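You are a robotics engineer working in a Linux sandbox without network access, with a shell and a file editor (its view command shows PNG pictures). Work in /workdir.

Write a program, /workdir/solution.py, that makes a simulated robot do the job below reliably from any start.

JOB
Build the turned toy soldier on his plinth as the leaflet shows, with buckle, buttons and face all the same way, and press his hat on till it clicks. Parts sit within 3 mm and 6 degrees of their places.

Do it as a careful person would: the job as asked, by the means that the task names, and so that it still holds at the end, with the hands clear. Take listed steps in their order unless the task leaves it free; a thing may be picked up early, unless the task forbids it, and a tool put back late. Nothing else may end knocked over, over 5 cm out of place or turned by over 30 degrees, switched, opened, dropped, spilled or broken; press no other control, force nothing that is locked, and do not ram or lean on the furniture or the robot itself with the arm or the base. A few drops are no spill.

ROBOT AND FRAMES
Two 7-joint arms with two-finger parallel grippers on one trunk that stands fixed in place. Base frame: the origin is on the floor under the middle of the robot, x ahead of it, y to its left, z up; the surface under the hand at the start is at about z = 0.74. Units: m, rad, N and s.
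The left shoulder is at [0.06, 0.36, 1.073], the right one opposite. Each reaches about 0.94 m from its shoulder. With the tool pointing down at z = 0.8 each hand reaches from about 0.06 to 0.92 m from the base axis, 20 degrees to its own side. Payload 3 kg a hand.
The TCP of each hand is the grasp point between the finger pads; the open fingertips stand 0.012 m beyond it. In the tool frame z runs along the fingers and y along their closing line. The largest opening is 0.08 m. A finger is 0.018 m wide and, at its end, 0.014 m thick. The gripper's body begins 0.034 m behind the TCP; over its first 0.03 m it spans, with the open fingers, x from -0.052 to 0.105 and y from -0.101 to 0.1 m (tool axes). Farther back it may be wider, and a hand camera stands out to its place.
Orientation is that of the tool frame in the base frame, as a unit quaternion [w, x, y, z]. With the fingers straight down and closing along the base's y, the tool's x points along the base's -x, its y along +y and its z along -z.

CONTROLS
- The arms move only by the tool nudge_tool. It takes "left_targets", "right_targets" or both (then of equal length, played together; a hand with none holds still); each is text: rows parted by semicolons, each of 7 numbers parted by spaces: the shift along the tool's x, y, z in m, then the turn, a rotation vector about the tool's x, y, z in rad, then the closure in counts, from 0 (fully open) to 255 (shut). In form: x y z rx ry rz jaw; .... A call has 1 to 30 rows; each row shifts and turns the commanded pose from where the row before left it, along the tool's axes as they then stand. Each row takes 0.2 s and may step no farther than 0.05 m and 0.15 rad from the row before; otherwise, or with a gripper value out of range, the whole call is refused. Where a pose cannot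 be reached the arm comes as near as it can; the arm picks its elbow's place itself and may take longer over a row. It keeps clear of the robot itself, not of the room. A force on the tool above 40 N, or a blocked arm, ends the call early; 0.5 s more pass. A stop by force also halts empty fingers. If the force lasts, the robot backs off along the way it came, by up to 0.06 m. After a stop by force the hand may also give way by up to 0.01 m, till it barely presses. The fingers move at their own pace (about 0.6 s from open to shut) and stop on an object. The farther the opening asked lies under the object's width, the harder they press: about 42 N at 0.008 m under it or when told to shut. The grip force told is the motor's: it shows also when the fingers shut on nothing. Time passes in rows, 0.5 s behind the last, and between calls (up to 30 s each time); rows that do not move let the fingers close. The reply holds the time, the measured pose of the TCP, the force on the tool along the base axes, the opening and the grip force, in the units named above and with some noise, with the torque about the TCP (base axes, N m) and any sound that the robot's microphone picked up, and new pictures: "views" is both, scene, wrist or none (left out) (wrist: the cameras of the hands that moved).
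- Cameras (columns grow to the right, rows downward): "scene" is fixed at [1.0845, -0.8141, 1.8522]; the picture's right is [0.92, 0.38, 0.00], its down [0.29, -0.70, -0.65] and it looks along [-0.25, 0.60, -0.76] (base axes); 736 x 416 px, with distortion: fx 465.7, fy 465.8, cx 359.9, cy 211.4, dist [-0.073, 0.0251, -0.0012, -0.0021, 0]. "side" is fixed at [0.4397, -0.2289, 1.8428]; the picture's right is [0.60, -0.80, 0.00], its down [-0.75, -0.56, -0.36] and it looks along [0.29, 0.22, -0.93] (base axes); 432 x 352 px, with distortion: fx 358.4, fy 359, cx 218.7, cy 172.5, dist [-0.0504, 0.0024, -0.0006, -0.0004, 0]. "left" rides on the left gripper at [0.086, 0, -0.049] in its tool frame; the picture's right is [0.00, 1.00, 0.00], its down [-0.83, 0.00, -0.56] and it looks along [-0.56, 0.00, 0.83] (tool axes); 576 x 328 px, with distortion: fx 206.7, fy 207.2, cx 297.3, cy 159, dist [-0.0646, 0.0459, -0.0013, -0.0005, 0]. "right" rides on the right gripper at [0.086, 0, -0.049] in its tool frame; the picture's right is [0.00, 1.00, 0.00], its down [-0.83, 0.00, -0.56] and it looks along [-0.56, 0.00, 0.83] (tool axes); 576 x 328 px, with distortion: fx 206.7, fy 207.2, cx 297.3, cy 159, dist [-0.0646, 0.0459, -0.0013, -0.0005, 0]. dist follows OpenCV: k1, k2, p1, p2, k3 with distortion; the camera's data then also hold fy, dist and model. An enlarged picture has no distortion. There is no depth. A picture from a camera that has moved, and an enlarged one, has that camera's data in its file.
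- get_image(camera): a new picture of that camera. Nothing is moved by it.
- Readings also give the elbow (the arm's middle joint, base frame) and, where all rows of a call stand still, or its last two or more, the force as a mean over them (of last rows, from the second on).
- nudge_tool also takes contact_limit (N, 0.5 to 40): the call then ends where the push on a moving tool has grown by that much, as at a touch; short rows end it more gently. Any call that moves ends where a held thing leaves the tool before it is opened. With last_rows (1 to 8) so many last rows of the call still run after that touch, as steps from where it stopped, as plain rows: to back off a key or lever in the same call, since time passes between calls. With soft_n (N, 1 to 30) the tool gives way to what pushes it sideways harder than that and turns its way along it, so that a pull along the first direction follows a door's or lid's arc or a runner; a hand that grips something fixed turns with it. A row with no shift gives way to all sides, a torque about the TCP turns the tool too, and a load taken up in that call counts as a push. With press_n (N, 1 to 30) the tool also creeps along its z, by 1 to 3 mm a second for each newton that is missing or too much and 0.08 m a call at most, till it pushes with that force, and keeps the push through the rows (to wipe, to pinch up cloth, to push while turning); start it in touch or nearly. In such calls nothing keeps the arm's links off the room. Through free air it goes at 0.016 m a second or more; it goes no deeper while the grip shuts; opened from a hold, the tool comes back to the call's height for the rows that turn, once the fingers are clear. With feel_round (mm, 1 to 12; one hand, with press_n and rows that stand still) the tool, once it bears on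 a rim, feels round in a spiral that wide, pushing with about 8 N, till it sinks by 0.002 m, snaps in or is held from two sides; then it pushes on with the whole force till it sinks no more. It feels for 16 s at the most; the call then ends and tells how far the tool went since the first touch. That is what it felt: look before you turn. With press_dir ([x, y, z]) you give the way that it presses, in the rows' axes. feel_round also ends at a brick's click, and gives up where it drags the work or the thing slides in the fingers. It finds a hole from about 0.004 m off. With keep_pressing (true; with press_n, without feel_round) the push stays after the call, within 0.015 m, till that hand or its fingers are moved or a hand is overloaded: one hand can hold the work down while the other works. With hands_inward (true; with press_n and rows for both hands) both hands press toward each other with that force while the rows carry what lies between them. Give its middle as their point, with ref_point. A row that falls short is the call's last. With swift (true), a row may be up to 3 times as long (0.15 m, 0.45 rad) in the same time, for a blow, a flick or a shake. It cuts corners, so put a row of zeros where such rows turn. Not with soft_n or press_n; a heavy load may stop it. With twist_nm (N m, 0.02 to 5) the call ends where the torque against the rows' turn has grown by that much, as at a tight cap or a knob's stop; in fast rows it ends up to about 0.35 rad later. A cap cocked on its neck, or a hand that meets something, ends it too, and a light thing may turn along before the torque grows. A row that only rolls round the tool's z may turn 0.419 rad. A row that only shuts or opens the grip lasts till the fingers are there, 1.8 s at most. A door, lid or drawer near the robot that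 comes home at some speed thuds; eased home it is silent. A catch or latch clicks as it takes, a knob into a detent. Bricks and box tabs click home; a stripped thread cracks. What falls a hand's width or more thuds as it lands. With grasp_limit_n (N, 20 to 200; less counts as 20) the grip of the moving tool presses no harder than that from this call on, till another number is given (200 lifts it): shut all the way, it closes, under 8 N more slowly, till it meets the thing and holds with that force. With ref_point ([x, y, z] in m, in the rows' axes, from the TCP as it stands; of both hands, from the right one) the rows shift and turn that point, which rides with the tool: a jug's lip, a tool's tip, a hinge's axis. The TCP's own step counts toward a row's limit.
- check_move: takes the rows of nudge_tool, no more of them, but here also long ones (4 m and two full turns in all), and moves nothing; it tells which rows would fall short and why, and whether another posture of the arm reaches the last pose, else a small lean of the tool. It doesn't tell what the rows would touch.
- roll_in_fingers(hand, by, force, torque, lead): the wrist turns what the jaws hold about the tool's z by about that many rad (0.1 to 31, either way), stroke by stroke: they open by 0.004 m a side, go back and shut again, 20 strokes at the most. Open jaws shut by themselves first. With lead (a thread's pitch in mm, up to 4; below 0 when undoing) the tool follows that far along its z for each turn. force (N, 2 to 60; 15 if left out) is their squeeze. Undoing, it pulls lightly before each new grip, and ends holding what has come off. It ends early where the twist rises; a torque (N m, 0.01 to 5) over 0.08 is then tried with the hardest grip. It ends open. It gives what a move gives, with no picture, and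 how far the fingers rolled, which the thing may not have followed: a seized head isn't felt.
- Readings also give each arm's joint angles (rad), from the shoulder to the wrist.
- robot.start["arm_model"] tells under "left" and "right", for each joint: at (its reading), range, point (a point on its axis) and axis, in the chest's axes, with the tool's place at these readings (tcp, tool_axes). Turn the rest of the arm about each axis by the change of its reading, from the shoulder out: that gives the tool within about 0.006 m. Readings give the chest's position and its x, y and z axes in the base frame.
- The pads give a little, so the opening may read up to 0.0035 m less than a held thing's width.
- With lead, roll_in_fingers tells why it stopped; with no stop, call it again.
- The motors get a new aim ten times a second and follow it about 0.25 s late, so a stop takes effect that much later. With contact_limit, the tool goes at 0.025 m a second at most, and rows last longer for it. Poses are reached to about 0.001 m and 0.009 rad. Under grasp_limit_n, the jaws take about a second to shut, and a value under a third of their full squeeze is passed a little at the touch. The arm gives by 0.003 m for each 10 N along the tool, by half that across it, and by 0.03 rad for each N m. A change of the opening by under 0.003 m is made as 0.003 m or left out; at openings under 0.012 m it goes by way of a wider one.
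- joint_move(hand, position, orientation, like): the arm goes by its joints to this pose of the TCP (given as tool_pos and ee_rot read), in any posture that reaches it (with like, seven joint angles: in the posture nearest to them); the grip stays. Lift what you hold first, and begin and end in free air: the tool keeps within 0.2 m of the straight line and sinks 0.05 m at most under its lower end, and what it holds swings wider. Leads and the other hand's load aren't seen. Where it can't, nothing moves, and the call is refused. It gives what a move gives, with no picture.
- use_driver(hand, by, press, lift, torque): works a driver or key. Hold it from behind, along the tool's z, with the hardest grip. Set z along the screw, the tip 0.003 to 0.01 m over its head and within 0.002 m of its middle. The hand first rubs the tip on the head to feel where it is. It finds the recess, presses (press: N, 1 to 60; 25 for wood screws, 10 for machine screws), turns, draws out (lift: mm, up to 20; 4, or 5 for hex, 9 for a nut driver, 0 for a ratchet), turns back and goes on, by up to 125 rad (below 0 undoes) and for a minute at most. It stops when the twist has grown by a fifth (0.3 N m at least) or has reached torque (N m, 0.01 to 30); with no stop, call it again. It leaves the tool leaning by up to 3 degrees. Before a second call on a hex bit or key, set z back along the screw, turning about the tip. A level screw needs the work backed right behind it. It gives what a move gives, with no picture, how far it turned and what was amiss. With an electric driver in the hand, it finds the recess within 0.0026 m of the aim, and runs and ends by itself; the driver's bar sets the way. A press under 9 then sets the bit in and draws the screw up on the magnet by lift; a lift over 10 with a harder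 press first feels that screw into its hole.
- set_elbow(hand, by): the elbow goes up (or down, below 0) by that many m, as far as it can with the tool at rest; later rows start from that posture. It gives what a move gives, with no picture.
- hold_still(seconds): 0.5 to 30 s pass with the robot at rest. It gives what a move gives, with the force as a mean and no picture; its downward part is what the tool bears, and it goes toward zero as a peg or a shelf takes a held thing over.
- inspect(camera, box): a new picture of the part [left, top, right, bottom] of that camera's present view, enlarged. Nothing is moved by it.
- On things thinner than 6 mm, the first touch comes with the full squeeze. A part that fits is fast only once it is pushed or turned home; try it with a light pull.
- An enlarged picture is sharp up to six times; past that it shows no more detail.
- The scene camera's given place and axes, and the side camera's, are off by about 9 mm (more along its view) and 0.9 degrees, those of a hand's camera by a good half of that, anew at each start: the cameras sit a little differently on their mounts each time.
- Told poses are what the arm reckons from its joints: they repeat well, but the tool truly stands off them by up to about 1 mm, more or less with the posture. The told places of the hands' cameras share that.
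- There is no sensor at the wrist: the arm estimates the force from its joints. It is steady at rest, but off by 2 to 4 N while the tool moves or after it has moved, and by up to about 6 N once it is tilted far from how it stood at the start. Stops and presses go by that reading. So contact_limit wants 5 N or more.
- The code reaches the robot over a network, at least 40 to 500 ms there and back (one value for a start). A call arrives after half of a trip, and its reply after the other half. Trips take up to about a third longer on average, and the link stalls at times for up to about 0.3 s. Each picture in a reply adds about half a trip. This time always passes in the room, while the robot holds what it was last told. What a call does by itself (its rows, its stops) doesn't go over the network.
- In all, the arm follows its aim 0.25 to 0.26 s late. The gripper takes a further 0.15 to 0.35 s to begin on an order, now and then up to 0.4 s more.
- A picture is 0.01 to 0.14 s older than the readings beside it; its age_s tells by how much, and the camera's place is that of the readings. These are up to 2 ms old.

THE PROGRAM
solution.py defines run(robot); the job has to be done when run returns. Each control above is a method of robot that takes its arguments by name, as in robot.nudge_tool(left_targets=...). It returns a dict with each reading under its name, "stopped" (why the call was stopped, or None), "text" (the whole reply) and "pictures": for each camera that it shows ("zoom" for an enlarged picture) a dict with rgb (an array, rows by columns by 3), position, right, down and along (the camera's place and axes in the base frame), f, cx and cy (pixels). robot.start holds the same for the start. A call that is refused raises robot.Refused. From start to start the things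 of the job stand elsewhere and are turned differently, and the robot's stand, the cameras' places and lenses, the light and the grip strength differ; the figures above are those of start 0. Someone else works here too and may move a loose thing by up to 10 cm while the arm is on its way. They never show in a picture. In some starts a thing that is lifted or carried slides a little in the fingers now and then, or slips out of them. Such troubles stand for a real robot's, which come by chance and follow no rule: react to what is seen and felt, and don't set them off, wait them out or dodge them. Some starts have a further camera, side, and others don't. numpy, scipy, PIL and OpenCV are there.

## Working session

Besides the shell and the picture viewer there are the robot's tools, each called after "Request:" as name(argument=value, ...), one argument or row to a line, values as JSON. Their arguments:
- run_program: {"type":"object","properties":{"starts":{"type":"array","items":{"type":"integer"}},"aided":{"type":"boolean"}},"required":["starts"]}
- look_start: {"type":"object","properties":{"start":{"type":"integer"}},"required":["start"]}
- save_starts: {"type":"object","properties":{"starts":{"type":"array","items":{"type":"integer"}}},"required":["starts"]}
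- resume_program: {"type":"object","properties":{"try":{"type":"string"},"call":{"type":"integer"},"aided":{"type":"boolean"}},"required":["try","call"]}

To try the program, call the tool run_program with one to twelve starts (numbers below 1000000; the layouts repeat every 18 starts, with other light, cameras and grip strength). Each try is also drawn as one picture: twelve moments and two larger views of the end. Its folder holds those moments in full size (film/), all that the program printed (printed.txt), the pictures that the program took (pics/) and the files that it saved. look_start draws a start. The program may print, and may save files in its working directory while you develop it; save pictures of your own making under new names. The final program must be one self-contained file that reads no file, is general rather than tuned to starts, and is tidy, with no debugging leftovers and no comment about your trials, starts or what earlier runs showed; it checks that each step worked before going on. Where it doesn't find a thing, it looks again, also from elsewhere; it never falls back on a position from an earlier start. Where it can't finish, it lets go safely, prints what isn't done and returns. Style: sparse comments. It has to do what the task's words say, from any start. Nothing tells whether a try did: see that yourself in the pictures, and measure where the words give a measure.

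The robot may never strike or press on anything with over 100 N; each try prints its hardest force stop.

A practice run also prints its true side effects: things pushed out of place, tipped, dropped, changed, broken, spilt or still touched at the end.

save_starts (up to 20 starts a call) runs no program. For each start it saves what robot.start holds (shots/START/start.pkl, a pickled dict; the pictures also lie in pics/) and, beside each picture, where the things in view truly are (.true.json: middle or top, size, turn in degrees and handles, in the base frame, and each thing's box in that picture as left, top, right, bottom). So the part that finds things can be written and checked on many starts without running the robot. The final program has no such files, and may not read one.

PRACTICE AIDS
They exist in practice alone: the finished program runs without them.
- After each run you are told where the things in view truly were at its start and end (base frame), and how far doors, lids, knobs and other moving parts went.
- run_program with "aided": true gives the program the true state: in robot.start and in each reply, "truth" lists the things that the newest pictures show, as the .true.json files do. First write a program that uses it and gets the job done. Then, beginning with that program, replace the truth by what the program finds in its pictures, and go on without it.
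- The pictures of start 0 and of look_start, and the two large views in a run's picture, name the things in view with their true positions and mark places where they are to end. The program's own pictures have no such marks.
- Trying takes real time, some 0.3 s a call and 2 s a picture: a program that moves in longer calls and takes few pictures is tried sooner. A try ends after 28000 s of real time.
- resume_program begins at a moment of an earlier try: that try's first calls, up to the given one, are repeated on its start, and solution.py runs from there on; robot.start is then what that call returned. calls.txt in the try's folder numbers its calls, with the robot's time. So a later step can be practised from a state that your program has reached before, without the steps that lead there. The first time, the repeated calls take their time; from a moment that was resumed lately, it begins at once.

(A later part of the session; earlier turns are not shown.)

```bash
cd /workdir && cat src/f_hand.py src/d_kin.py
```

```text
# ---------------------------------------------------------------- one arm, its hand and its camera

class Trouble(Exception):
    """A step did not work out and may be tried anew."""


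class Hand:
    def __init__(self, robot, name, room):
        self.robot, self.name, self.room = robot, name, room
        start = robot.start
        self.chain = Chain(start["arm_model"][name], pose(start["chest position"], np.array(start["chest axes"]).T))
        self.side = 1 if name == "left" else -1
        self.lens = start["pictures"][name]
        self.mount, self.wood, self.offset = MOUNT, None, np.zeros(3)
        self.jaw, self.opening, self.load, self.held, self.snapped = 0, WIDEST, None, 0.0, False
        self.partner = np.zeros((0, 4))
        self.rng = np.random.default_rng(0)
        self.note(start)
        self.aim = self.tcp

    def note(self, reply):
        w, x, y, z = reply[self.name + "_ee_rot"]
        self.told = pose(reply[self.name + "_tool_pos"], Rotation.from_quat([x, y, z, w]).as_matrix())
        self.q = np.array(reply[self.name + "_joint angles"])
        self.width = reply[self.name + "_width"]
        self.force = np.array(reply[self.name + "_wrist_force"])
        self.settled, self.parked = False, False
        self.snapped |= bool(re.search(r"heard:.*(snap|click)", reply["text"]))
        if self.load and "left the tool" in (reply["stopped"] or ""):
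            self.load = None
            raise Trouble("the part has slipped out of the fingers")
        return reply["stopped"]

    @property
    def tcp(self):
        """The tool's pose as the camera's readings have it."""
        return shifted(self.told, self.offset)

    # ---- straight moves

    def glide(self, *goals, step=0.02, **options):
        """Moves straight through the goals; returns why it was stopped, if it was."""
        rows, at = [], self.aim
        for goal in goals:
            turn = rotvec(at[:3, :3].T @ goal[:3, :3])
            shift = goal[:3, 3] - at[:3, 3]
            n = max(1, int(np.ceil(max(np.linalg.norm(shift) / step, np.linalg.norm(turn) / 0.08))))
            for _ in range(n):
                rows.append(np.r_[at[:3, :3].T @ shift / n, turn / n])
                at = at @ pose(rows[-1][:3], rot(rows[-1][3:]))
        for k in range(0, len(rows), 30):
            text = "; ".join(" ".join(f"{v:.6f}" for v in row) + f" {self.jaw}" for row in rows[k:k + 30])
            stopped = self.note(self.robot.nudge_tool(**{self.name + "_targets": text}, **options))
            if stopped:
                self.aim = self.tcp
                return stopped
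        self.aim = at
        return None

    def move(self, *goals, **options):
        stopped = self.glide(*goals, **options)
        if stopped:
            raise Trouble(stopped)

    def home_in(self, goal, point=np.zeros(3)):
        """Moves on till the point of the tool truly stands where the goal has it."""
        self.move(goal, step=0.008)
        for _ in range(3):
            miss = apply(goal, point) - apply(self.tcp, point)
            if np.linalg.norm(miss) < 0.6 * MM or np.linalg.norm(miss) > 0.005:
                break
            self.move(shifted(self.aim, 0.7 * miss))

    def open_to(self, width, **options):
        before, self.jaw = self.jaw, int(np.clip(round(255 * (1 - width / WIDEST)), 0, 255))
        if self.jaw != before:
            self.glide(self.aim, **options)

    def withdraw(self):
        """Backs out of a tight place after a mishap, and finds out whether the load is still there."""
        self.settled = False
        self.settle()
        self.aim = self.tcp
        if self.width < 0.6 * self.held:
            self.load = None
        if not self.load and self.width < self.opening:
            self.open_to(self.opening)
        for _ in range(3):
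            if not self.free(self.q[None])[0]:
                self.glide(shifted(self.aim, 0.03 * UP) if self.load else backed(self.aim, 0.025), step=0.004)

    def settle(self):
        if not self.settled:
            self.note(self.robot.hold_still(seconds=0.5))
            self.settled = True

    # ---- moves by the joints

    def postures(self, targets, tries=10, travel=0.15):
        """The best clear posture for each target, and its cost (infinite if there is none)."""
        chain, n = self.chain, len(targets)
        seeds = np.tile(self.q, (n, tries, 1))
        seeds[:, 1:] = self.rng.uniform((-0.9, 0, -1.2, 1.0, -2.6, 0, -3.4), (0.9, 1, 1.2, 2.2, 2.6, 1.3, 1.8),
                                        (n, tries - 1, 7))
        seeds[:, 1:4, :6] = (0.3, 0.6, 0.0, 1.6, 0.0, 0.8)
        seeds[:, 1:4, 6] = (0.5, -1.3, -3.0)
        q, reached = chain.solve(np.repeat(targets, tries, 0), seeds.reshape(-1, 7))
        cost = np.full(len(q), np.inf)
        if reached.any():
            cost[reached] = self.posture_cost(q[reached]) + travel * np.abs(q[reached] - self.q).max(1)
        q, cost = q.reshape(n, tries, 7), cost.reshape(n, tries)
        best = cost.argmin(1)
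        return q[np.arange(n), best], cost[np.arange(n), best]

    def arm_gap(self, q):
        """How far the arm's links stay from the room and from the parked arm, and the tool's poses."""
        balls, T = arm_balls(self.chain, q)
        gap = (self.room.gap(balls[:, :-3, :3], far=0.15) - balls[:, :-3, 3]).min(1)
        apart = np.linalg.norm(balls[:, :, None, :3] - self.partner[:, :3], axis=-1) - balls[:, :, None, 3] - self.partner[:, 3]
        return np.minimum(gap, apart.min((1, 2), initial=1.0)), T

    def posture_cost(self, q):
        gap = self.arm_gap(q)[0]
        room = np.minimum(q - self.chain.low, self.chain.high - q)
        cost = (np.maximum(0.35 - room, 0) ** 2).sum(1) * 12 + 3 * np.maximum(0.95 - q[:, 3], 0) ** 2
        cost += 0.25 * q[:, 2] ** 2 + 0.05 * q[:, 4] ** 2 + 20 * np.maximum(0.05 - gap, 0)
        return np.where(gap > 0.008, cost, np.inf)

    def body(self, dense=True):
        points = [PALM_POINTS[dense], finger_points(self.width, dense)]
        if self.load:
            points.append(apply(self.load.T, self.load.shape.spots[::5 if dense else 30, :3]))
        return np.concatenate(points)

    def way_clear(self, a, b):
        """Whether the way between two postures is clear, or at least no tighter than near its ends."""
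        travelled = np.linspace(0, np.abs(b - a).max(), int(np.abs(b - a).max() / 0.04) + 2)
        arm, T = self.arm_gap(np.linspace(a, b, len(travelled)))
        for dense in (False, True):
            gap = np.minimum(arm + 0.01, self.room.gap(spread(T, self.body(dense))).min(1))
            wanted = np.minimum(gap[0] + 0.05 * travelled, gap[-1] + 0.05 * travelled[::-1]) - 0.002
            if (gap < np.minimum(wanted, 0.022) - (0 if dense else 0.02)).any():
                return False
        return True

    def route(self, goal):
        """Postures to pass through on a clear way to the goal posture."""
        if self.way_clear(self.q, goal):
            return [goal]
        ends = np.array([self.q, goal])
        frames = self.chain.forward(ends)[0]
        for rise, back in itertools.product((0.04, 0.08, 0.14, 0.2, 0.28), (0.0, 0.5, 1.0)):
            raised = frames.copy()
            raised[:, :3, 3] += rise * (UP + back * unit((self.chain.shoulder - frames[:, :3, 3]) * [1, 1, 0]))
            (a, b), reached = self.chain.solve(raised, ends)
            reached &= self.free(np.array([a, b]))
            for way, possible in (([a], reached[0]), ([b], reached[1]), ([a, b], reached.all())):
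                stops = [self.q, *way, goal]
                if possible and all(self.way_clear(u, v) for u, v in zip(stops, stops[1:])):
                    return stops[1:]
        vias = ends.mean(0) + self.rng.normal(0, 0.4, (200, 7)) - (0, 0.4, 0, 0, 0, 0, 0)
        vias = np.clip(vias, self.chain.low + 0.1, self.chain.high - 0.1)
        for via in vias[self.free(vias)]:
            if self.way_clear(self.q, via) and self.way_clear(via, goal):
                return [via, goal]
        raise Trouble(f"no clear way for the {self.name} arm")

    def free(self, q):
        arm, T = self.arm_gap(q)
        return (arm > 0.01) & (self.room.gap(spread(T, self.body())).min(1) > 0.012)

    def travel(self, target, near=None):
        q, reached = (None, [False]) if near is None else self.chain.solve(target[None], near[None], margin=0.02)
        if not reached[0]:
            q, cost = self.postures(target[None], 24)
            if np.isinf(cost[0]):
                raise Trouble(f"out of the {self.name} arm's reach")
        stops = [self.q]
        for stop in self.route(q[0]):
            stops.extend(np.linspace(stops[-1], stop, int(np.abs(stop - stops[-1]).max() / 1.6) + 2)[1:])
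        frames = self.chain.forward(np.array(stops))[0]
        frames[-1] = target
        for stop, frame in zip(stops[1:], frames[1:]):
            x, y, z, w = Rotation.from_matrix(frame[:3, :3]).as_quat().tolist()
            try:
                reply = self.robot.joint_move(hand=self.name, position=(frame[:3, 3] - self.offset).tolist(),
                                              orientation=[w, x, y, z], like=stop.tolist())
            except self.robot.Refused as refusal:
                raise Trouble(f"move refused: {refusal}") from None
            stopped = self.note(reply)
            self.aim = self.tcp if stopped else frame
            if stopped:
                raise Trouble(stopped)

    def park(self):
        if not self.parked:
            self.travel(pose((0.37, 0.34 * self.side, 1.07), DOWN))
            self.parked = True

    # ---- pictures

    def pixel(self, point):
        """Where a point lies in the camera's whole picture, and how far off it is."""
        x, y, z = apply(inv(self.tcp @ self.mount), point)
        r2 = min((x * x + y * y) / z ** 2, 1.5)
        gain = (1 + self.lens["dist"][0] * r2 + self.lens["dist"][1] * r2 ** 2) * self.lens["f"] / z
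        return np.array([self.lens["cx"] + gain * x, self.lens["cy"] + gain * y]), z

    def snap(self, point, radius, skip=()):
        """An enlarged picture of the ball of that radius round the point."""
        self.settle()
        centre, depth = self.pixel(point)
        size = np.array(self.lens["rgb"].shape[1::-1]) - 1
        half = size / 2 / np.clip(size[1] / 2 / (self.lens["f"] * radius / max(depth, 0.02)), 1, 6)
        centre = np.clip(centre, half, size - half)
        return self.picture([*(centre - half), *(centre + half)], skip)

    def picture(self, window=None, skip=()):
        self.settle()
        window = window or [0, 0, *(np.array(self.lens["rgb"].shape[1::-1]) - 1)]
        shot = self.robot.inspect(camera=self.name, box=[int(round(v)) for v in window])["pictures"]["zoom"]
        tool = pose(shot["position"], squared(np.c_[shot["right"], shot["down"], shot["along"]])) @ inv(MOUNT)
        self.aim = shifted(self.aim, tool[:3, 3] - self.tcp[:3, 3])
        self.offset = tool[:3, 3] - self.told[:3, 3]
        blockers = [(fingers_shape(round(self.width / MM)), tool)]
        blockers += [(t.shape, t.T) for t in self.room.things if t not in skip and t.kind not in FLAT]
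        blockers += [(RACK, t.T) for t in self.room.things if t.kind == "head board"]
        if self.load and self.load not in skip:
            blockers.append((self.load.shape, tool @ self.load.T))
        return View(shot["rgb"], shot["f"], (shot["cx"], shot["cy"]), tool @ self.mount, blockers, self.wood, tool)

    def viewpoint(self, point, distance, yaw, lean):
        """The tool's pose for a look at the point along a line that leans from the vertical."""
        R = rot_z(yaw) @ rot_y(CAMERA_PITCH - lean) @ DOWN
        sight = rot_z(yaw) @ [np.sin(lean), 0, -np.cos(lean)]
        return pose(point - distance * sight - R @ self.mount[:3, 3], R)

    def look_at(self, thing, earlier, leans=(12, 35, 52), front=False, skip=()):
        """Goes where the thing, or its front, shows well and from a new side, and takes a picture of it."""
        point, size = thing.middle, thing.shape.size
        tools = np.array([self.viewpoint(point, distance + size, yaw * DEG, lean * DEG) for distance in (0.135, 0.19)
                          for lean in leans for yaw in range(0, 360, 30)])
        eyes = (tools @ self.mount)[:, :3, 3]
        q, cost = self.postures(tools, 5)
        cost += 8 * np.linalg.norm(eyes - point, axis=1) + 2 * abs(unit(eyes - point)[:, 2] - 0.78)
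        cost += 3 * (1 + unit(eyes - point) @ thing.T[:3, 1]) * front
        if earlier:
            apart = np.arccos(np.clip(unit(eyes - point) @ unit(np.array([v.camera[:3, 3] for v in earlier]) - point).T, -1, 1))
            cost += 3 * np.maximum(1.1 - apart.min(1), 0)
        probes = apply(thing.T, thing.shape.corners[::len(thing.shape.corners) // 20])
        for k in np.argsort(cost)[:20]:
            covered = [hidden(probes, eyes[k], RACK if t.kind == "head board" else t.shape, t.T, 0.0)
                       for t in self.room.things if t is not thing and t.kind != "body board"]
            cost[k] += 4 * np.any(covered, axis=0).mean() - 100 if self.free(q[k][None])[0] else np.inf
        if cost.min() > 0:
            raise Trouble(f"no place to look at the {thing.kind} from")
        self.travel(tools[cost.argmin()], q[cost.argmin()])
        return self.snap(point, size + 0.012, [thing, *skip])
# ---------------------------------------------------------------- the arms' geometry

class Chain:
    """One arm's joints. All methods take many postures at once."""

    def __init__(self, model, chest):
        self.at = np.array(model["at"])
        self.low, self.high = np.array(model["range"]).T
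        self.points = apply(chest, model["point"])
        self.axes = unit(np.array(model["axis"]) @ chest[:3, :3].T)
        self.tool = chest @ pose(model["tcp"], squared(np.array(model["tool_axes"]).T))
        self.shoulder = self.points[0]
        self.skews = np.cross(np.eye(3), self.axes[:, None])

    def forward(self, q):
        """The tool's pose, and each joint's point and axis."""
        turn = q - self.at
        R, p = np.tile(np.eye(3), (len(q), 1, 1)), np.zeros((len(q), 3))
        points, axes = [], []
        for k, K in enumerate(self.skews):
            points.append(p + R @ self.points[k])
            axes.append(R @ self.axes[k])
            s, c = np.sin(turn[:, k, None, None]), np.cos(turn[:, k, None, None])
            R = R @ (np.eye(3) + s * K + (1 - c) * (K @ K))
            p = points[-1] - R @ self.points[k]
        T = np.tile(np.eye(4), (len(q), 1, 1))
        T[:, :3, :3], T[:, :3, 3] = R @ self.tool[:3, :3], p + R @ self.tool[:3, 3]
        return T, np.stack(points, 1), np.stack(axes, 1)

    def solve(self, targets, q, rounds=30, margin=0.07):
        """Postures near q that reach the targets, and whether they do."""
        low, high = self.low + margin, self.high - margin
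        low[3] = ELBOW_STRAIGHTEST + margin
        q = np.clip(q, low, high)
        scale = np.array([1, 1, 1, 0.2, 0.2, 0.2])
        for k in range(rounds + 1):
            T, points, axes = self.forward(q)
            miss = np.c_[targets[..., :3, 3] - T[:, :3, 3],
                         rotvec(targets[..., :3, :3] @ T[:, :3, :3].transpose(0, 2, 1))] * scale
            reached = np.linalg.norm(miss, axis=1) < 0.3 * MM
            if k == rounds or reached.all():
                return q, reached
            J = np.dstack([np.cross(axes, T[:, None, :3, 3] - points), axes]) * scale
            damping = (2e-5 + 0.05 * (miss ** 2).sum(1))[:, None, None] * np.eye(6)
            for _ in range(2):
                step = (J @ np.linalg.solve(J.transpose(0, 2, 1) @ J + damping, miss[..., None]))[..., 0]
                J = J * ~(((q <= low) & (step < 0)) | ((q >= high) & (step > 0)))[..., None]
            q = np.clip(q + np.clip(step, -0.5, 0.5), low, high)
```

```bash
cd /workdir && cat src/g_plan.py src/e1_room.py
```

```text
# ---------------------------------------------------------------- choosing a grip

@dataclass
class Grips:
    """Tool poses in the part's frame, by turn and by place on the pads, and how poor a hold each is."""
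    poses: np.ndarray
    cost: np.ndarray
    width: float
    opening: float


@lru_cache(None)
def side_grips(kind, band=0, rough=False):
    """A rough grip may press on buckle, buttons or nose; it will do to shift a part, but not to build it in."""
    low, high, width = KINDS[kind].bands[band]
    fold = KINDS[kind].fold
    sides = [a for a in range(0, 360 // fold, 15) if fold == 2 or rough or abs(a % 180 - 90) <= 30] if fold else [0]
    steepest = 150 if rough or not fold else 70
    middles = np.array([(x, 0, z) for x in (-5, -2.5, 0, 2.5, 5) for z in np.arange(3, 11.1)])
    line = np.linspace(low - high, high - low, 21)[:, None] / 2
    poses, costs = [], []
    for side, pitch in itertools.product(sides, range(-steepest, steepest + 1, 10)):
        R = rot_z(side * DEG) @ rot_y(pitch * DEG) @ DOWN
        p = middles[:, None] + line * R[2]
        held = ((abs(p[..., 0]) < 7.5) & (p[..., 2] > -5) & (p[..., 2] < 10.5)).mean(1) * (high - low)
        poses.append([pose(((low + high) / 2 * UP - R @ m) * MM, R) for m in middles])
        cost = 1.2 * (1 - held / (high - low)) + 0.03 * np.hypot(middles[:, 0], middles[:, 2] - 3)
        cost += fold == 1 and abs(side % 180 - 90) > 30
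        if not rough:
            _, down, along = apply(inv(poses[-1][0] @ MOUNT), -0.03 * UP)
            cost += 0.15 * (pitch * DEG) ** 2 + 4 * max(np.arctan2(-down, along) - 0.45, 0)
        cost[(held < min(4.0, 0.9 * (high - low))) | (middles[:, 0] != 0) & (pitch == 0)] = np.inf
        costs.append(cost)
    return Grips(np.array(poses), np.array(costs), width * MM, (width + (10 if fold == 1 else 7)) * MM)


def end_grips(kind):
    length = SHAPES[kind].height
    depths = (5, 7, 8, 9, 10) if kind == "arm" else (3, 6, 9, 11, 13)
    middles = np.array([(x, 0, z) for x in (-7, -6, -5, -4, -2, 0, 2, 4, 5, 6, 7) for z in depths]) * MM
    poses = [[pose(length / 2 * UP - R @ m, R) for m in middles] for R in (rot_x(np.pi / 2), rot_x(-np.pi / 2))]
    cost = 150 * np.maximum(abs(middles[:, 0]) + 0.003, middles[:, 2])
    return Grips(np.array(poses), np.tile(cost, (2, 1)), length, min(length + 0.008, WIDEST))


def spins(kind, T, steps=24):
    """All poses that the part's symmetry makes the same as T."""
    ways_up = [T, T @ pose(SHAPES[kind].height * UP, rot_x(np.pi))] if kind == "leg" and abs(T[2, 2]) < 0.7 else [T]
    return [U @ pose(R=rot_z(a)) for U in ways_up for a in np.linspace(0, 2 * np.pi, KINDS[kind].fold or steps, endpoint=False)]


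def turned_about(T, pivot, R):
    return pose(pivot, R) @ pose(-pivot) @ T


def backed(T, by):
    return T @ pose((0, 0, -by))


class Site:
    """The cost of each grip on a thing in any of several poses, worked out closely only on demand."""

    def __init__(self, hand, thing, grips, poses, cost, opening, rise, taking):
        self.hand, self.thing, self.opening, self.rise, self.taking = hand, thing, opening, rise, taking
        self.tools = np.array(poses) @ grips.poses[:, :, None]
        self.cost = cost + np.zeros(self.tools.shape[:3])
        lowest = (self.tools[..., 2, :3] @ finger_points(opening, dense=False).T).min(-1) + self.tools[..., 2, 3]
        self.cost[(self.tools[..., 2, 2] > 0.2) | (lowest < TABLE + CLEARANCE)] = np.inf
        turn, which = np.nonzero(np.isfinite(self.cost).any(1))
        tools = self.tools[turn, np.where(np.isfinite(self.cost), lowest, 0)[turn, :, which].argmax(1), which]
        clear = hand.room.gap(spread(tools, PALM_POINTS[False]), [thing], far=0.001).min(1) > -0.002
        tools[:, :3, 3] += 0.005 * unit(hand.chain.shoulder - tools[:, :3, 3])
        self.q, reach = np.zeros((*self.cost.shape[::2], 7)), np.full(len(tools), np.inf)
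        if clear.any():
            self.q[turn[clear], which[clear]], reach[clear] = hand.postures(tools[clear], 5, travel=0.03)
        self.cost[turn, :, which] += reach[:, None]
        self.tight, self.stage = np.zeros(self.cost.shape), np.zeros(self.cost.shape, int)

    def total(self):
        return self.cost + self.tight + 0.05 * (2 - self.stage)

    def best(self):
        """The index of the cheapest grip and pose that are clear, if there is one."""
        while np.isfinite(self.total().min()):
            index = np.unravel_index(self.total().argmin(), self.cost.shape)
            if self.stage[index] == 2:
                return index
            self.refine(index)
        return None

    def refine(self, index):
        """First the hand in all grips of that turn at once, then this grip with its ways in and out."""
        if self.stage[index] == 0:
            index = (index[0], np.flatnonzero(np.isfinite(self.cost[index[0], :, index[2]])), index[2])
            gap = self.gaps(self.tools[index])
            gap *= self.hand.chain.solve(self.tools[index], np.tile(self.q[index[::2]], (len(gap), 1)), 12)[1]
        else:
            tool = self.tools[index]
            raised = np.array([shifted(tool, s * self.rise * UP) for s in (0.15, 0.4, 0.7, 1)])
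            gap = min(self.gaps(np.array([backed(tool, d) for d in (0, 0.008, 0.018, 0.032, 0.05)])).min(),
                      self.gaps(raised, carrying=True).min())
            gap *= self.hand.chain.solve(np.array([backed(tool, 0.05), raised[-1]]), np.tile(self.q[index[::2]], (2, 1)))[1].all()
        self.tight[index] = np.where(gap > CLEARANCE, 0.5 * (1 - gap / 0.008) ** 2, np.inf)
        self.stage[index] += 1

    def gaps(self, tools, carrying=False):
        room, thing = self.hand.room, self.thing
        fingers, own = spread(tools, finger_points(self.opening)), self.taking and not carrying
        gap = np.minimum(room.gap(fingers, [thing], far=0.008).min(1), room.palm_gap(tools, [] if own else [thing]) - 0.002)
        return np.where(thing.shape.distance(apply(inv(thing.T), fingers)).min(1) > CLEARANCE, gap, 0) if own else gap


@dataclass
class Plan:
    hand: Hand
    cost: float
    grips: Grips
    opening: float
    take: np.ndarray  # the tool in the frame of the thing as it lies
    grip: np.ndarray  # the tool in the frame of the thing once it is held
    end: np.ndarray
    postures: list
    rough: bool


def plan_move(hand, thing, grips, ends, extra, rise, held=None, opening=None):
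    """The best grip that takes the thing and leaves it in one of the end poses, or None.

    The closing fingers may first turn the thing into the pose that it is held in."""
    starts, opening = spins(thing.kind, thing.T if held is None else held, 72 if opening else 24), opening or grips.opening
    take = Site(hand, thing, grips, starts, grips.cost[..., None], opening, 0.03, True)
    if take.best() is None:
        return None
    possible = np.where(np.isfinite(take.total()).any(2), 0, np.inf)
    sites = [take, Site(hand, thing, grips, ends, possible[..., None] + extra, grips.opening, rise, False)]
    for _ in range(3000):
        costs = [site.total() for site in sites]
        total = costs[0].min(2) + costs[1].min(2)
        if np.isinf(total.min()):
            break
        g = np.unravel_index(total.argmin(), total.shape)
        picks = [(*g, cost[g].argmin()) for cost in costs]
        stages = [site.stage[index] for site, index in zip(sites, picks)]
        if min(stages) == 2:
            return Plan(hand, total[g], grips, opening, inv(thing.T) @ take.tools[picks[0]], grips.poses[g],
                        ends[picks[1][2]], [site.q[index[::2]] for site, index in zip(sites, picks)], held is not None)
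        sites[np.argmin(stages)].refine(picks[np.argmin(stages)])
    return None


def plan_onward(hand, ends, extra, rise):
    """The best end pose for the load as it now sits in the fingers, or None."""
    grips = Grips(inv(hand.load.T)[None, None], np.zeros((1, 1)), hand.held, hand.opening)
    site = Site(hand, Thing(hand.load.kind, hand.tcp @ hand.load.T), grips, ends, extra, hand.opening, rise, False)
    index = site.best()
    return index and Plan(hand, site.total()[index], grips, hand.opening, None, grips.poses[0, 0], ends[index[2]],
                          [None, site.q[index[::2]]], False)


def seatings(step, seat):
    """Poses to let the part go in, their costs, and how far above them its way begins."""
    drops = (0.001, 0.006, 0.012) if step.depth > 40 else (0.001,)
    ends = [shifted(T, drop * UP) for drop in drops for T in spins(step.kind, seat)]
    return ends, np.array([40 * (T[2, 3] - seat[2, 3]) for T in ends]), step.depth * MM + 0.015


def plan_step(hand, thing, step, seat):
    return plan_move(hand, thing, side_grips(step.kind), *seatings(step, seat))


def free_spots(room, thing, hands):
    """Level places that lie well clear of everything else, within easy reach of all these hands."""
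    size, ring = thing.shape.size, np.linspace(0, 2 * np.pi, 16, endpoint=False)
    ring = np.c_[np.cos(ring), np.sin(ring), 0 * ring] * (size + 0.006) + 0.002 * UP
    spots = np.concatenate([plan_grid(z, 0.015).reshape(-1, 3) for z in (TABLE, TABLE + 0.009)])
    spots = spots[(abs(room.gap(spots[:, None] + ring, [thing]) - 0.002) < 0.001).all(1) & (within(room.top, spots) > size + 0.015)]
    apart = np.min([np.linalg.norm((spots - t.middle)[:, :2], axis=1) - t.shape.size - 0.05 * t.built
                    for t in room.things if t is not thing and t.kind in KINDS], axis=0) - size
    apart = np.minimum(apart, room.gap(spots + 0.03 * UP, [thing], far=0.021) * 4 - 0.014)
    cost = 25 * np.maximum(0.07 - apart, 0) + 8 * np.maximum(spots[:, 1] + 0.2 - room.wall, 0)
    cost += sum(8 * abs(np.linalg.norm((spots - hand.chain.shoulder)[:, :2], axis=1) - 0.62) for hand in hands)
    cost += 2 * np.linalg.norm(spots - thing.middle, axis=1) + 20 * np.maximum(0.07 - within(room.top, spots), 0)
    cost[apart < 0.015] = np.inf
    for _ in range(3):
        if np.isfinite(cost.min()):
            spot = spots[cost.argmin()]
            cost[np.linalg.norm(spots - spot, axis=1) < 0.07] = np.inf
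            yield spot


def handy_poses(thing, spot, builder):
    """Poses at the spot, with their costs: upright, or else lying with the top toward the builder's shoulder."""
    kind, poses, costs = KINDS[thing.kind], [], []
    if 0 in kind.tilts:
        front = heading(spot - builder.chain.shoulder) + np.pi / 2
        for yaw in np.arange(-180, 180, 45 if kind.fold else 15) * DEG:
            poses.append(pose(spot, rot_z(front + yaw)))
            costs.append(0.3 * np.sin(yaw) ** 2 * (kind.fold == 1))
    if thing.T[2, 2] < 0.7 or not poses:
        for tilt in [t for t in kind.tilts + kind.fallen if 70 < t < 100]:
            for yaw in np.arange(-180, 180, 30) * DEG:
                R = rot_z(heading(spot - builder.chain.shoulder) - np.pi / 2 + yaw) @ rot_x(tilt * DEG)
                for roll in np.arange(0, 360, 90 if kind.fold else 15) * DEG:
                    poses.append(resting(thing.shape, R @ rot_z(roll), spot, spot[2]))
                    costs.append(1 + 0.6 * yaw ** 2)
    return [shifted(T, (0.001 if T[2, 2] > 0.7 else 0.003) * UP) for T in poses], np.array(costs)


def rough_holds(room, thing):
    """Ways to take the thing, the plainest first: grips, the pose it turns into as the fingers shut, the opening."""
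    kind = KINDS[thing.kind]
    families = [side_grips(thing.kind, band, True) for band in range(len(kind.bands))]
    yield from ((grips, thing.T, grips.opening) for grips in families)
    if abs(thing.T[2, 2]) < 0.5 and not kind.fold:
        if thing.kind in ("arm", "boot", "leg"):
            axis, grips = thing.T[:3, 2], end_grips(thing.kind)
            yield grips, thing.T, grips.opening
            if abs(axis[2]) < 0.13:
                yield grips, turned_about(thing.T, thing.T[:3, 3], swing(axis, axis * (1, 1, 0))), grips.opening
        for leeway, skew in itertools.product((0.002, 0.012), (15, -15, 30, -30, 45, -45, 58, -58)):
            for grips, (low, high, _) in zip(families, kind.bands):
                pivot = apply(thing.T, (low + high) / 2 * MM * UP)
                turned_by = [turned_about(thing.T, pivot, rot_z(s * skew * DEG)) for s in (0.5, 1)]
                opening = grips.width / np.cos(skew * DEG) + 0.022 * abs(np.tan(skew * DEG)) + 0.007
                if opening < WIDEST and room.gap(spread(np.array(turned_by), thing.shape.spots[:, :3]), [thing]).min() > -leeway:
                    yield grips, turned_by[1], opening


def plan_shift(hand, thing, builder):
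    """A move to a free place where the builder can take the thing well."""
    places = [handy_poses(thing, spot, builder) for spot in free_spots(hand.room, thing, {hand, builder})]
    for grips, held, opening in rough_holds(hand.room, thing):
        for ends, extra in places:
            plan = plan_move(hand, thing, grips, ends, extra, 0.03, held, opening)
            if plan:
                return plan
    return None


def plan_unload(hand, builder):
    """A free place for the load: in a handy pose, or else in whatever pose it has under the upright hand."""
    thing = Thing(hand.load.kind, hand.tcp @ hand.load.T)
    for spot in free_spots(hand.room, thing, {hand, builder}):
        ends, extra = handy_poses(thing, spot, builder)
        for yaw, lean, height in itertools.product(range(0, 360, 45), (0, 25, -25), (0.002, 0.01)):
            R = rot_z(yaw * DEG) @ rot_y(lean * DEG) @ DOWN @ hand.load.T[:3, :3]
            ends, extra = ends + [resting(thing.shape, R, spot, spot[2] + height)], np.r_[extra, 8 + 200 * height - R[2, 2]]
        plan = plan_onward(hand, ends, extra, 0.03)
        if plan:
            return plan
    raise Trouble(f"no place to set the {thing.kind} down")


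def centred(lying, grip):
    """How a part will sit in the tool once the fingers have shut on its sides: midway and square to them."""
    axis, point = lying[:3, 2], apply(lying, grip[2, 3] * UP)
    return shifted(turned_about(lying, point, swing(axis, axis * (1, 0, 1))), (0, -point[1], 0))


def side_views(hand, tool, point):
    """Two poses of the tool, near the given one and turned alike, from which the point shows well and from two sides."""
    probes = point + lattice((0.016, 0.016, 0), 0.016) - 0.004 * UP
    blockers = [(fingers_shape(round(hand.width / MM)), np.eye(4)), (hand.load.shape, hand.load.T)]
    best = (0.0, [tool])
    for pitch in (0, 20, -20, 40, -40):
        tools = np.array([shifted(tool @ pose(R=rot_y(pitch * DEG)), shift + 0.03 * UP)
                          for shift in lattice((0.06, 0.06, 0.015), 0.03)])
        q, reached = hand.chain.solve(tools, np.tile(hand.q, (len(tools), 1)), 12)
        worth = 1.0 * (reached & hand.free(q) & hand.free((q + hand.q) / 2))
        for k in np.flatnonzero(worth):
            local = apply(inv(tools[k]), probes)
            seen = apply(inv(hand.mount), local)
            shown = (abs(seen[:, :2]) < seen[:, 2:] * (1.0, 0.62)).all(1)
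            for shape, T in blockers:
                shown &= ~hidden(local, hand.mount[:3, 3], shape, T, 1 * MM)
            worth[k] = shown.mean() * 0.15 / np.linalg.norm(seen, axis=1).mean()
        sights = unit((tools @ hand.mount)[:, :3, 3] - point)
        pairs = np.outer(worth, worth) * np.minimum(np.linalg.norm(sights[:, None] - sights, axis=-1) + 0.01, 0.7)
        best = max(best, (pairs.max(), tools[list(np.unravel_index(pairs.argmax(), pairs.shape))]), key=lambda b: b[0])
        if best[0] > 0.15:
            break
    return best[1]
# ---------------------------------------------------------------- what is in the way

@dataclass(eq=False)
class Thing:
    kind: str
    T: np.ndarray
    score: float = 1.0
    built: bool = False
    berth: float = 0.004
    shape: Shape = None

    def __post_init__(self):
        self.shape = self.shape or SHAPES[self.kind]

    @property
    def middle(self):
        return apply(self.T, self.shape.middle)


class Assembly:
    """Several things as one shape, in the base frame. Only those that are shown have an outline."""

    def __init__(self, things, shown):
        self.parts = [(t.shape, inv(t.T), t.middle) for t in things]
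        self.edges = np.concatenate([np.c_[apply(t.T, e[:, :3]), apply(t.T, e[:, 3:6]), e[:, 6:9] @ t.T[:3, :3].T,
                                           e[:, 9:12] @ t.T[:3, :3].T, e[:, 12]] for t in shown for e in [t.shape.edges]])
        self.spots = np.concatenate([np.c_[apply(t.T, s[:, :3]), s[:, 3:6] @ t.T[:3, :3].T, s[:, 6:]]
                                     for t in shown for s in [t.shape.spots]])
        self.middle = np.mean([t.middle for t in shown], axis=0)
        self.size = max(np.linalg.norm(t.middle - self.middle) + t.shape.size for t in things)

    def distance(self, points):
        out = np.ones(len(points))
        for shape, back, middle in self.parts:
            d = np.linalg.norm(points - middle, axis=1) - shape.size
            if (d < 0.003).any():
                d[d < 0.003] = shape.distance(apply(back, points[d < 0.003]))
            out = np.minimum(out, d)
        return out


def as_one(things, shown=None):
    return Thing("soldier", np.eye(4), shape=Assembly(things, shown or things))


def finger_solids(width):
    w = width / 2 / MM
    return [box((-x, min(s * (w + a), s * (w + b)), z0), (x, max(s * (w + a), s * (w + b)), z1), paint)
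            for s in (1, -1)
            for x, a, b, z0, z1, paint in ((9, 0, 14, -9, 12, BLACK), (10, 5, 21, -19, -9, STEEL),
                                           (10.5, 10, 26, -35, -19, STEEL))]


def skin(solids, step):
    """Points all over the surfaces of boxes."""
    out = []
    for s in solids:
        low, high = np.r_[-s.core, s.z[0]], np.r_[s.core, s.z[-1]]
        g = np.stack(np.meshgrid(*(np.linspace(a, b, int((b - a) / step) + 2) for a, b in zip(low, high))), -1)
        g = g.reshape(-1, 3)
        out.append(apply(s.frame, g[((g == low) | (g == high)).any(1)]))
    return np.concatenate(out)


PALM = [box((-21, -102, -60), (21, 102, -34), STEEL), box((-32, -100, -105), (32, 100, -60), STEEL),
        box((-52, -17, -85), (-21, 17, -45), BLACK), box((30, -7, -92), (80, 7, -66), BLACK),
        Solid([(0.01, -13, BLACK), (0.01, 13, BLACK)], (90, 0, -60), (13, 14), 4, rot_y(-34 * DEG))]
PALM_POINTS = {True: skin(PALM, 0.012), False: skin(PALM, 0.05)}
PALM_SHAPE, PALM_LOW, PALM_HIGH = Shape(PALM), PALM_POINTS[False].min(0) - 0.02, PALM_POINTS[False].max(0) + 0.02
FINGER_POINTS = {True: skin(finger_solids(1e-6), 0.005), False: skin(finger_solids(1e-6), 1)}


def finger_points(width, dense=True):
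    p = FINGER_POINTS[dense]
    return p + np.sign(p[:, 1:2]) * [0, width / 2, 0]


@lru_cache(None)
def fingers_shape(width_mm):
    return Shape(finger_solids(width_mm * MM))


def spread(poses, points):
    return points @ poses[:, :3, :3].transpose(0, 2, 1) + poses[:, None, :3, 3]


class Room:
    def __init__(self):
        self.things = []
        self.top, self.wall = None, 0.49

    def gap(self, points, skip=(), far=0.03):
        """Each point's distance from the nearest obstacle, up to far."""
        p = points.reshape(-1, 3)
        table = np.hypot(np.maximum(TABLE_FRONT - p[:, 0], 0), np.maximum(p[:, 2] - TABLE, 0))
        gap = np.where(table > 0, table, p[:, 2] - TABLE)
        gap = np.minimum(np.minimum(gap, self.wall - p[:, 1]), far)
        for thing in self.things:
            if thing not in skip:
                near = np.flatnonzero(((p - thing.middle) ** 2).sum(1) < (thing.shape.size + far) ** 2)
                if len(near):
                    d = thing.shape.distance(apply(inv(thing.T), p[near]))
                    gap[near] = np.minimum(gap[near], d - thing.berth)
        return gap.reshape(points.shape[:-1])

    def palm_gap(self, tools, skip):
        """For tool poses close to one another, how far the gripper's body and its camera stay clear."""
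        gap = self.gap(spread(tools, PALM_POINTS[False]), skip, far=0.012).min(1)
        middle = tools[:, :3, 3].mean(0) - 0.06 * tools[0, :3, 2]
        for thing in self.things:
            if thing not in skip and np.linalg.norm(thing.middle - middle) < thing.shape.size + 0.18:
                points = apply(thing.T, thing.shape.corners)
                points = points[np.linalg.norm(points - middle, axis=1) < 0.18]
                local = (points - tools[:, None, :3, 3]) @ tools[:, :3, :3]
                rows, _ = near = np.nonzero(((local > PALM_LOW) & (local < PALM_HIGH)).all(2))
                np.minimum.at(gap, rows, PALM_SHAPE.distance(local[near]) - thing.berth)
        return gap


def arm_balls(chain, q):
    """Balls (middle, radius) that fill the arm from the elbow on; the last three fill the hand."""
    T, p, axes = chain.forward(q)
    elbow, wrist = p[:, 3], p[:, 5]
    balls = [(elbow + s * 0.05 * axes[:, 3], 0.068) for s in SIDES]
    balls += [(elbow + s * (wrist - elbow), 0.075) for s in (0.25, 0.5, 0.75)]
    balls += [(wrist + s * 0.065 * axes[:, 5], 0.06) for s in (1, 0, -1)]
    balls += [(T[:, :3] @ (x, y, -z, 1), r) for x, y, z, r in (
        (0, 0, 0.135, 0.06), (0, 0, 0.2, 0.055), (0, 0, 0.26, 0.055), (0, 0.06, 0.05, 0.075), (0, -0.06, 0.05, 0.075),
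        (0.06, 0, 0.05, 0.075))]
    return np.stack([np.c_[middle, np.full(len(q), r)] for middle, r in balls], 1), T
```

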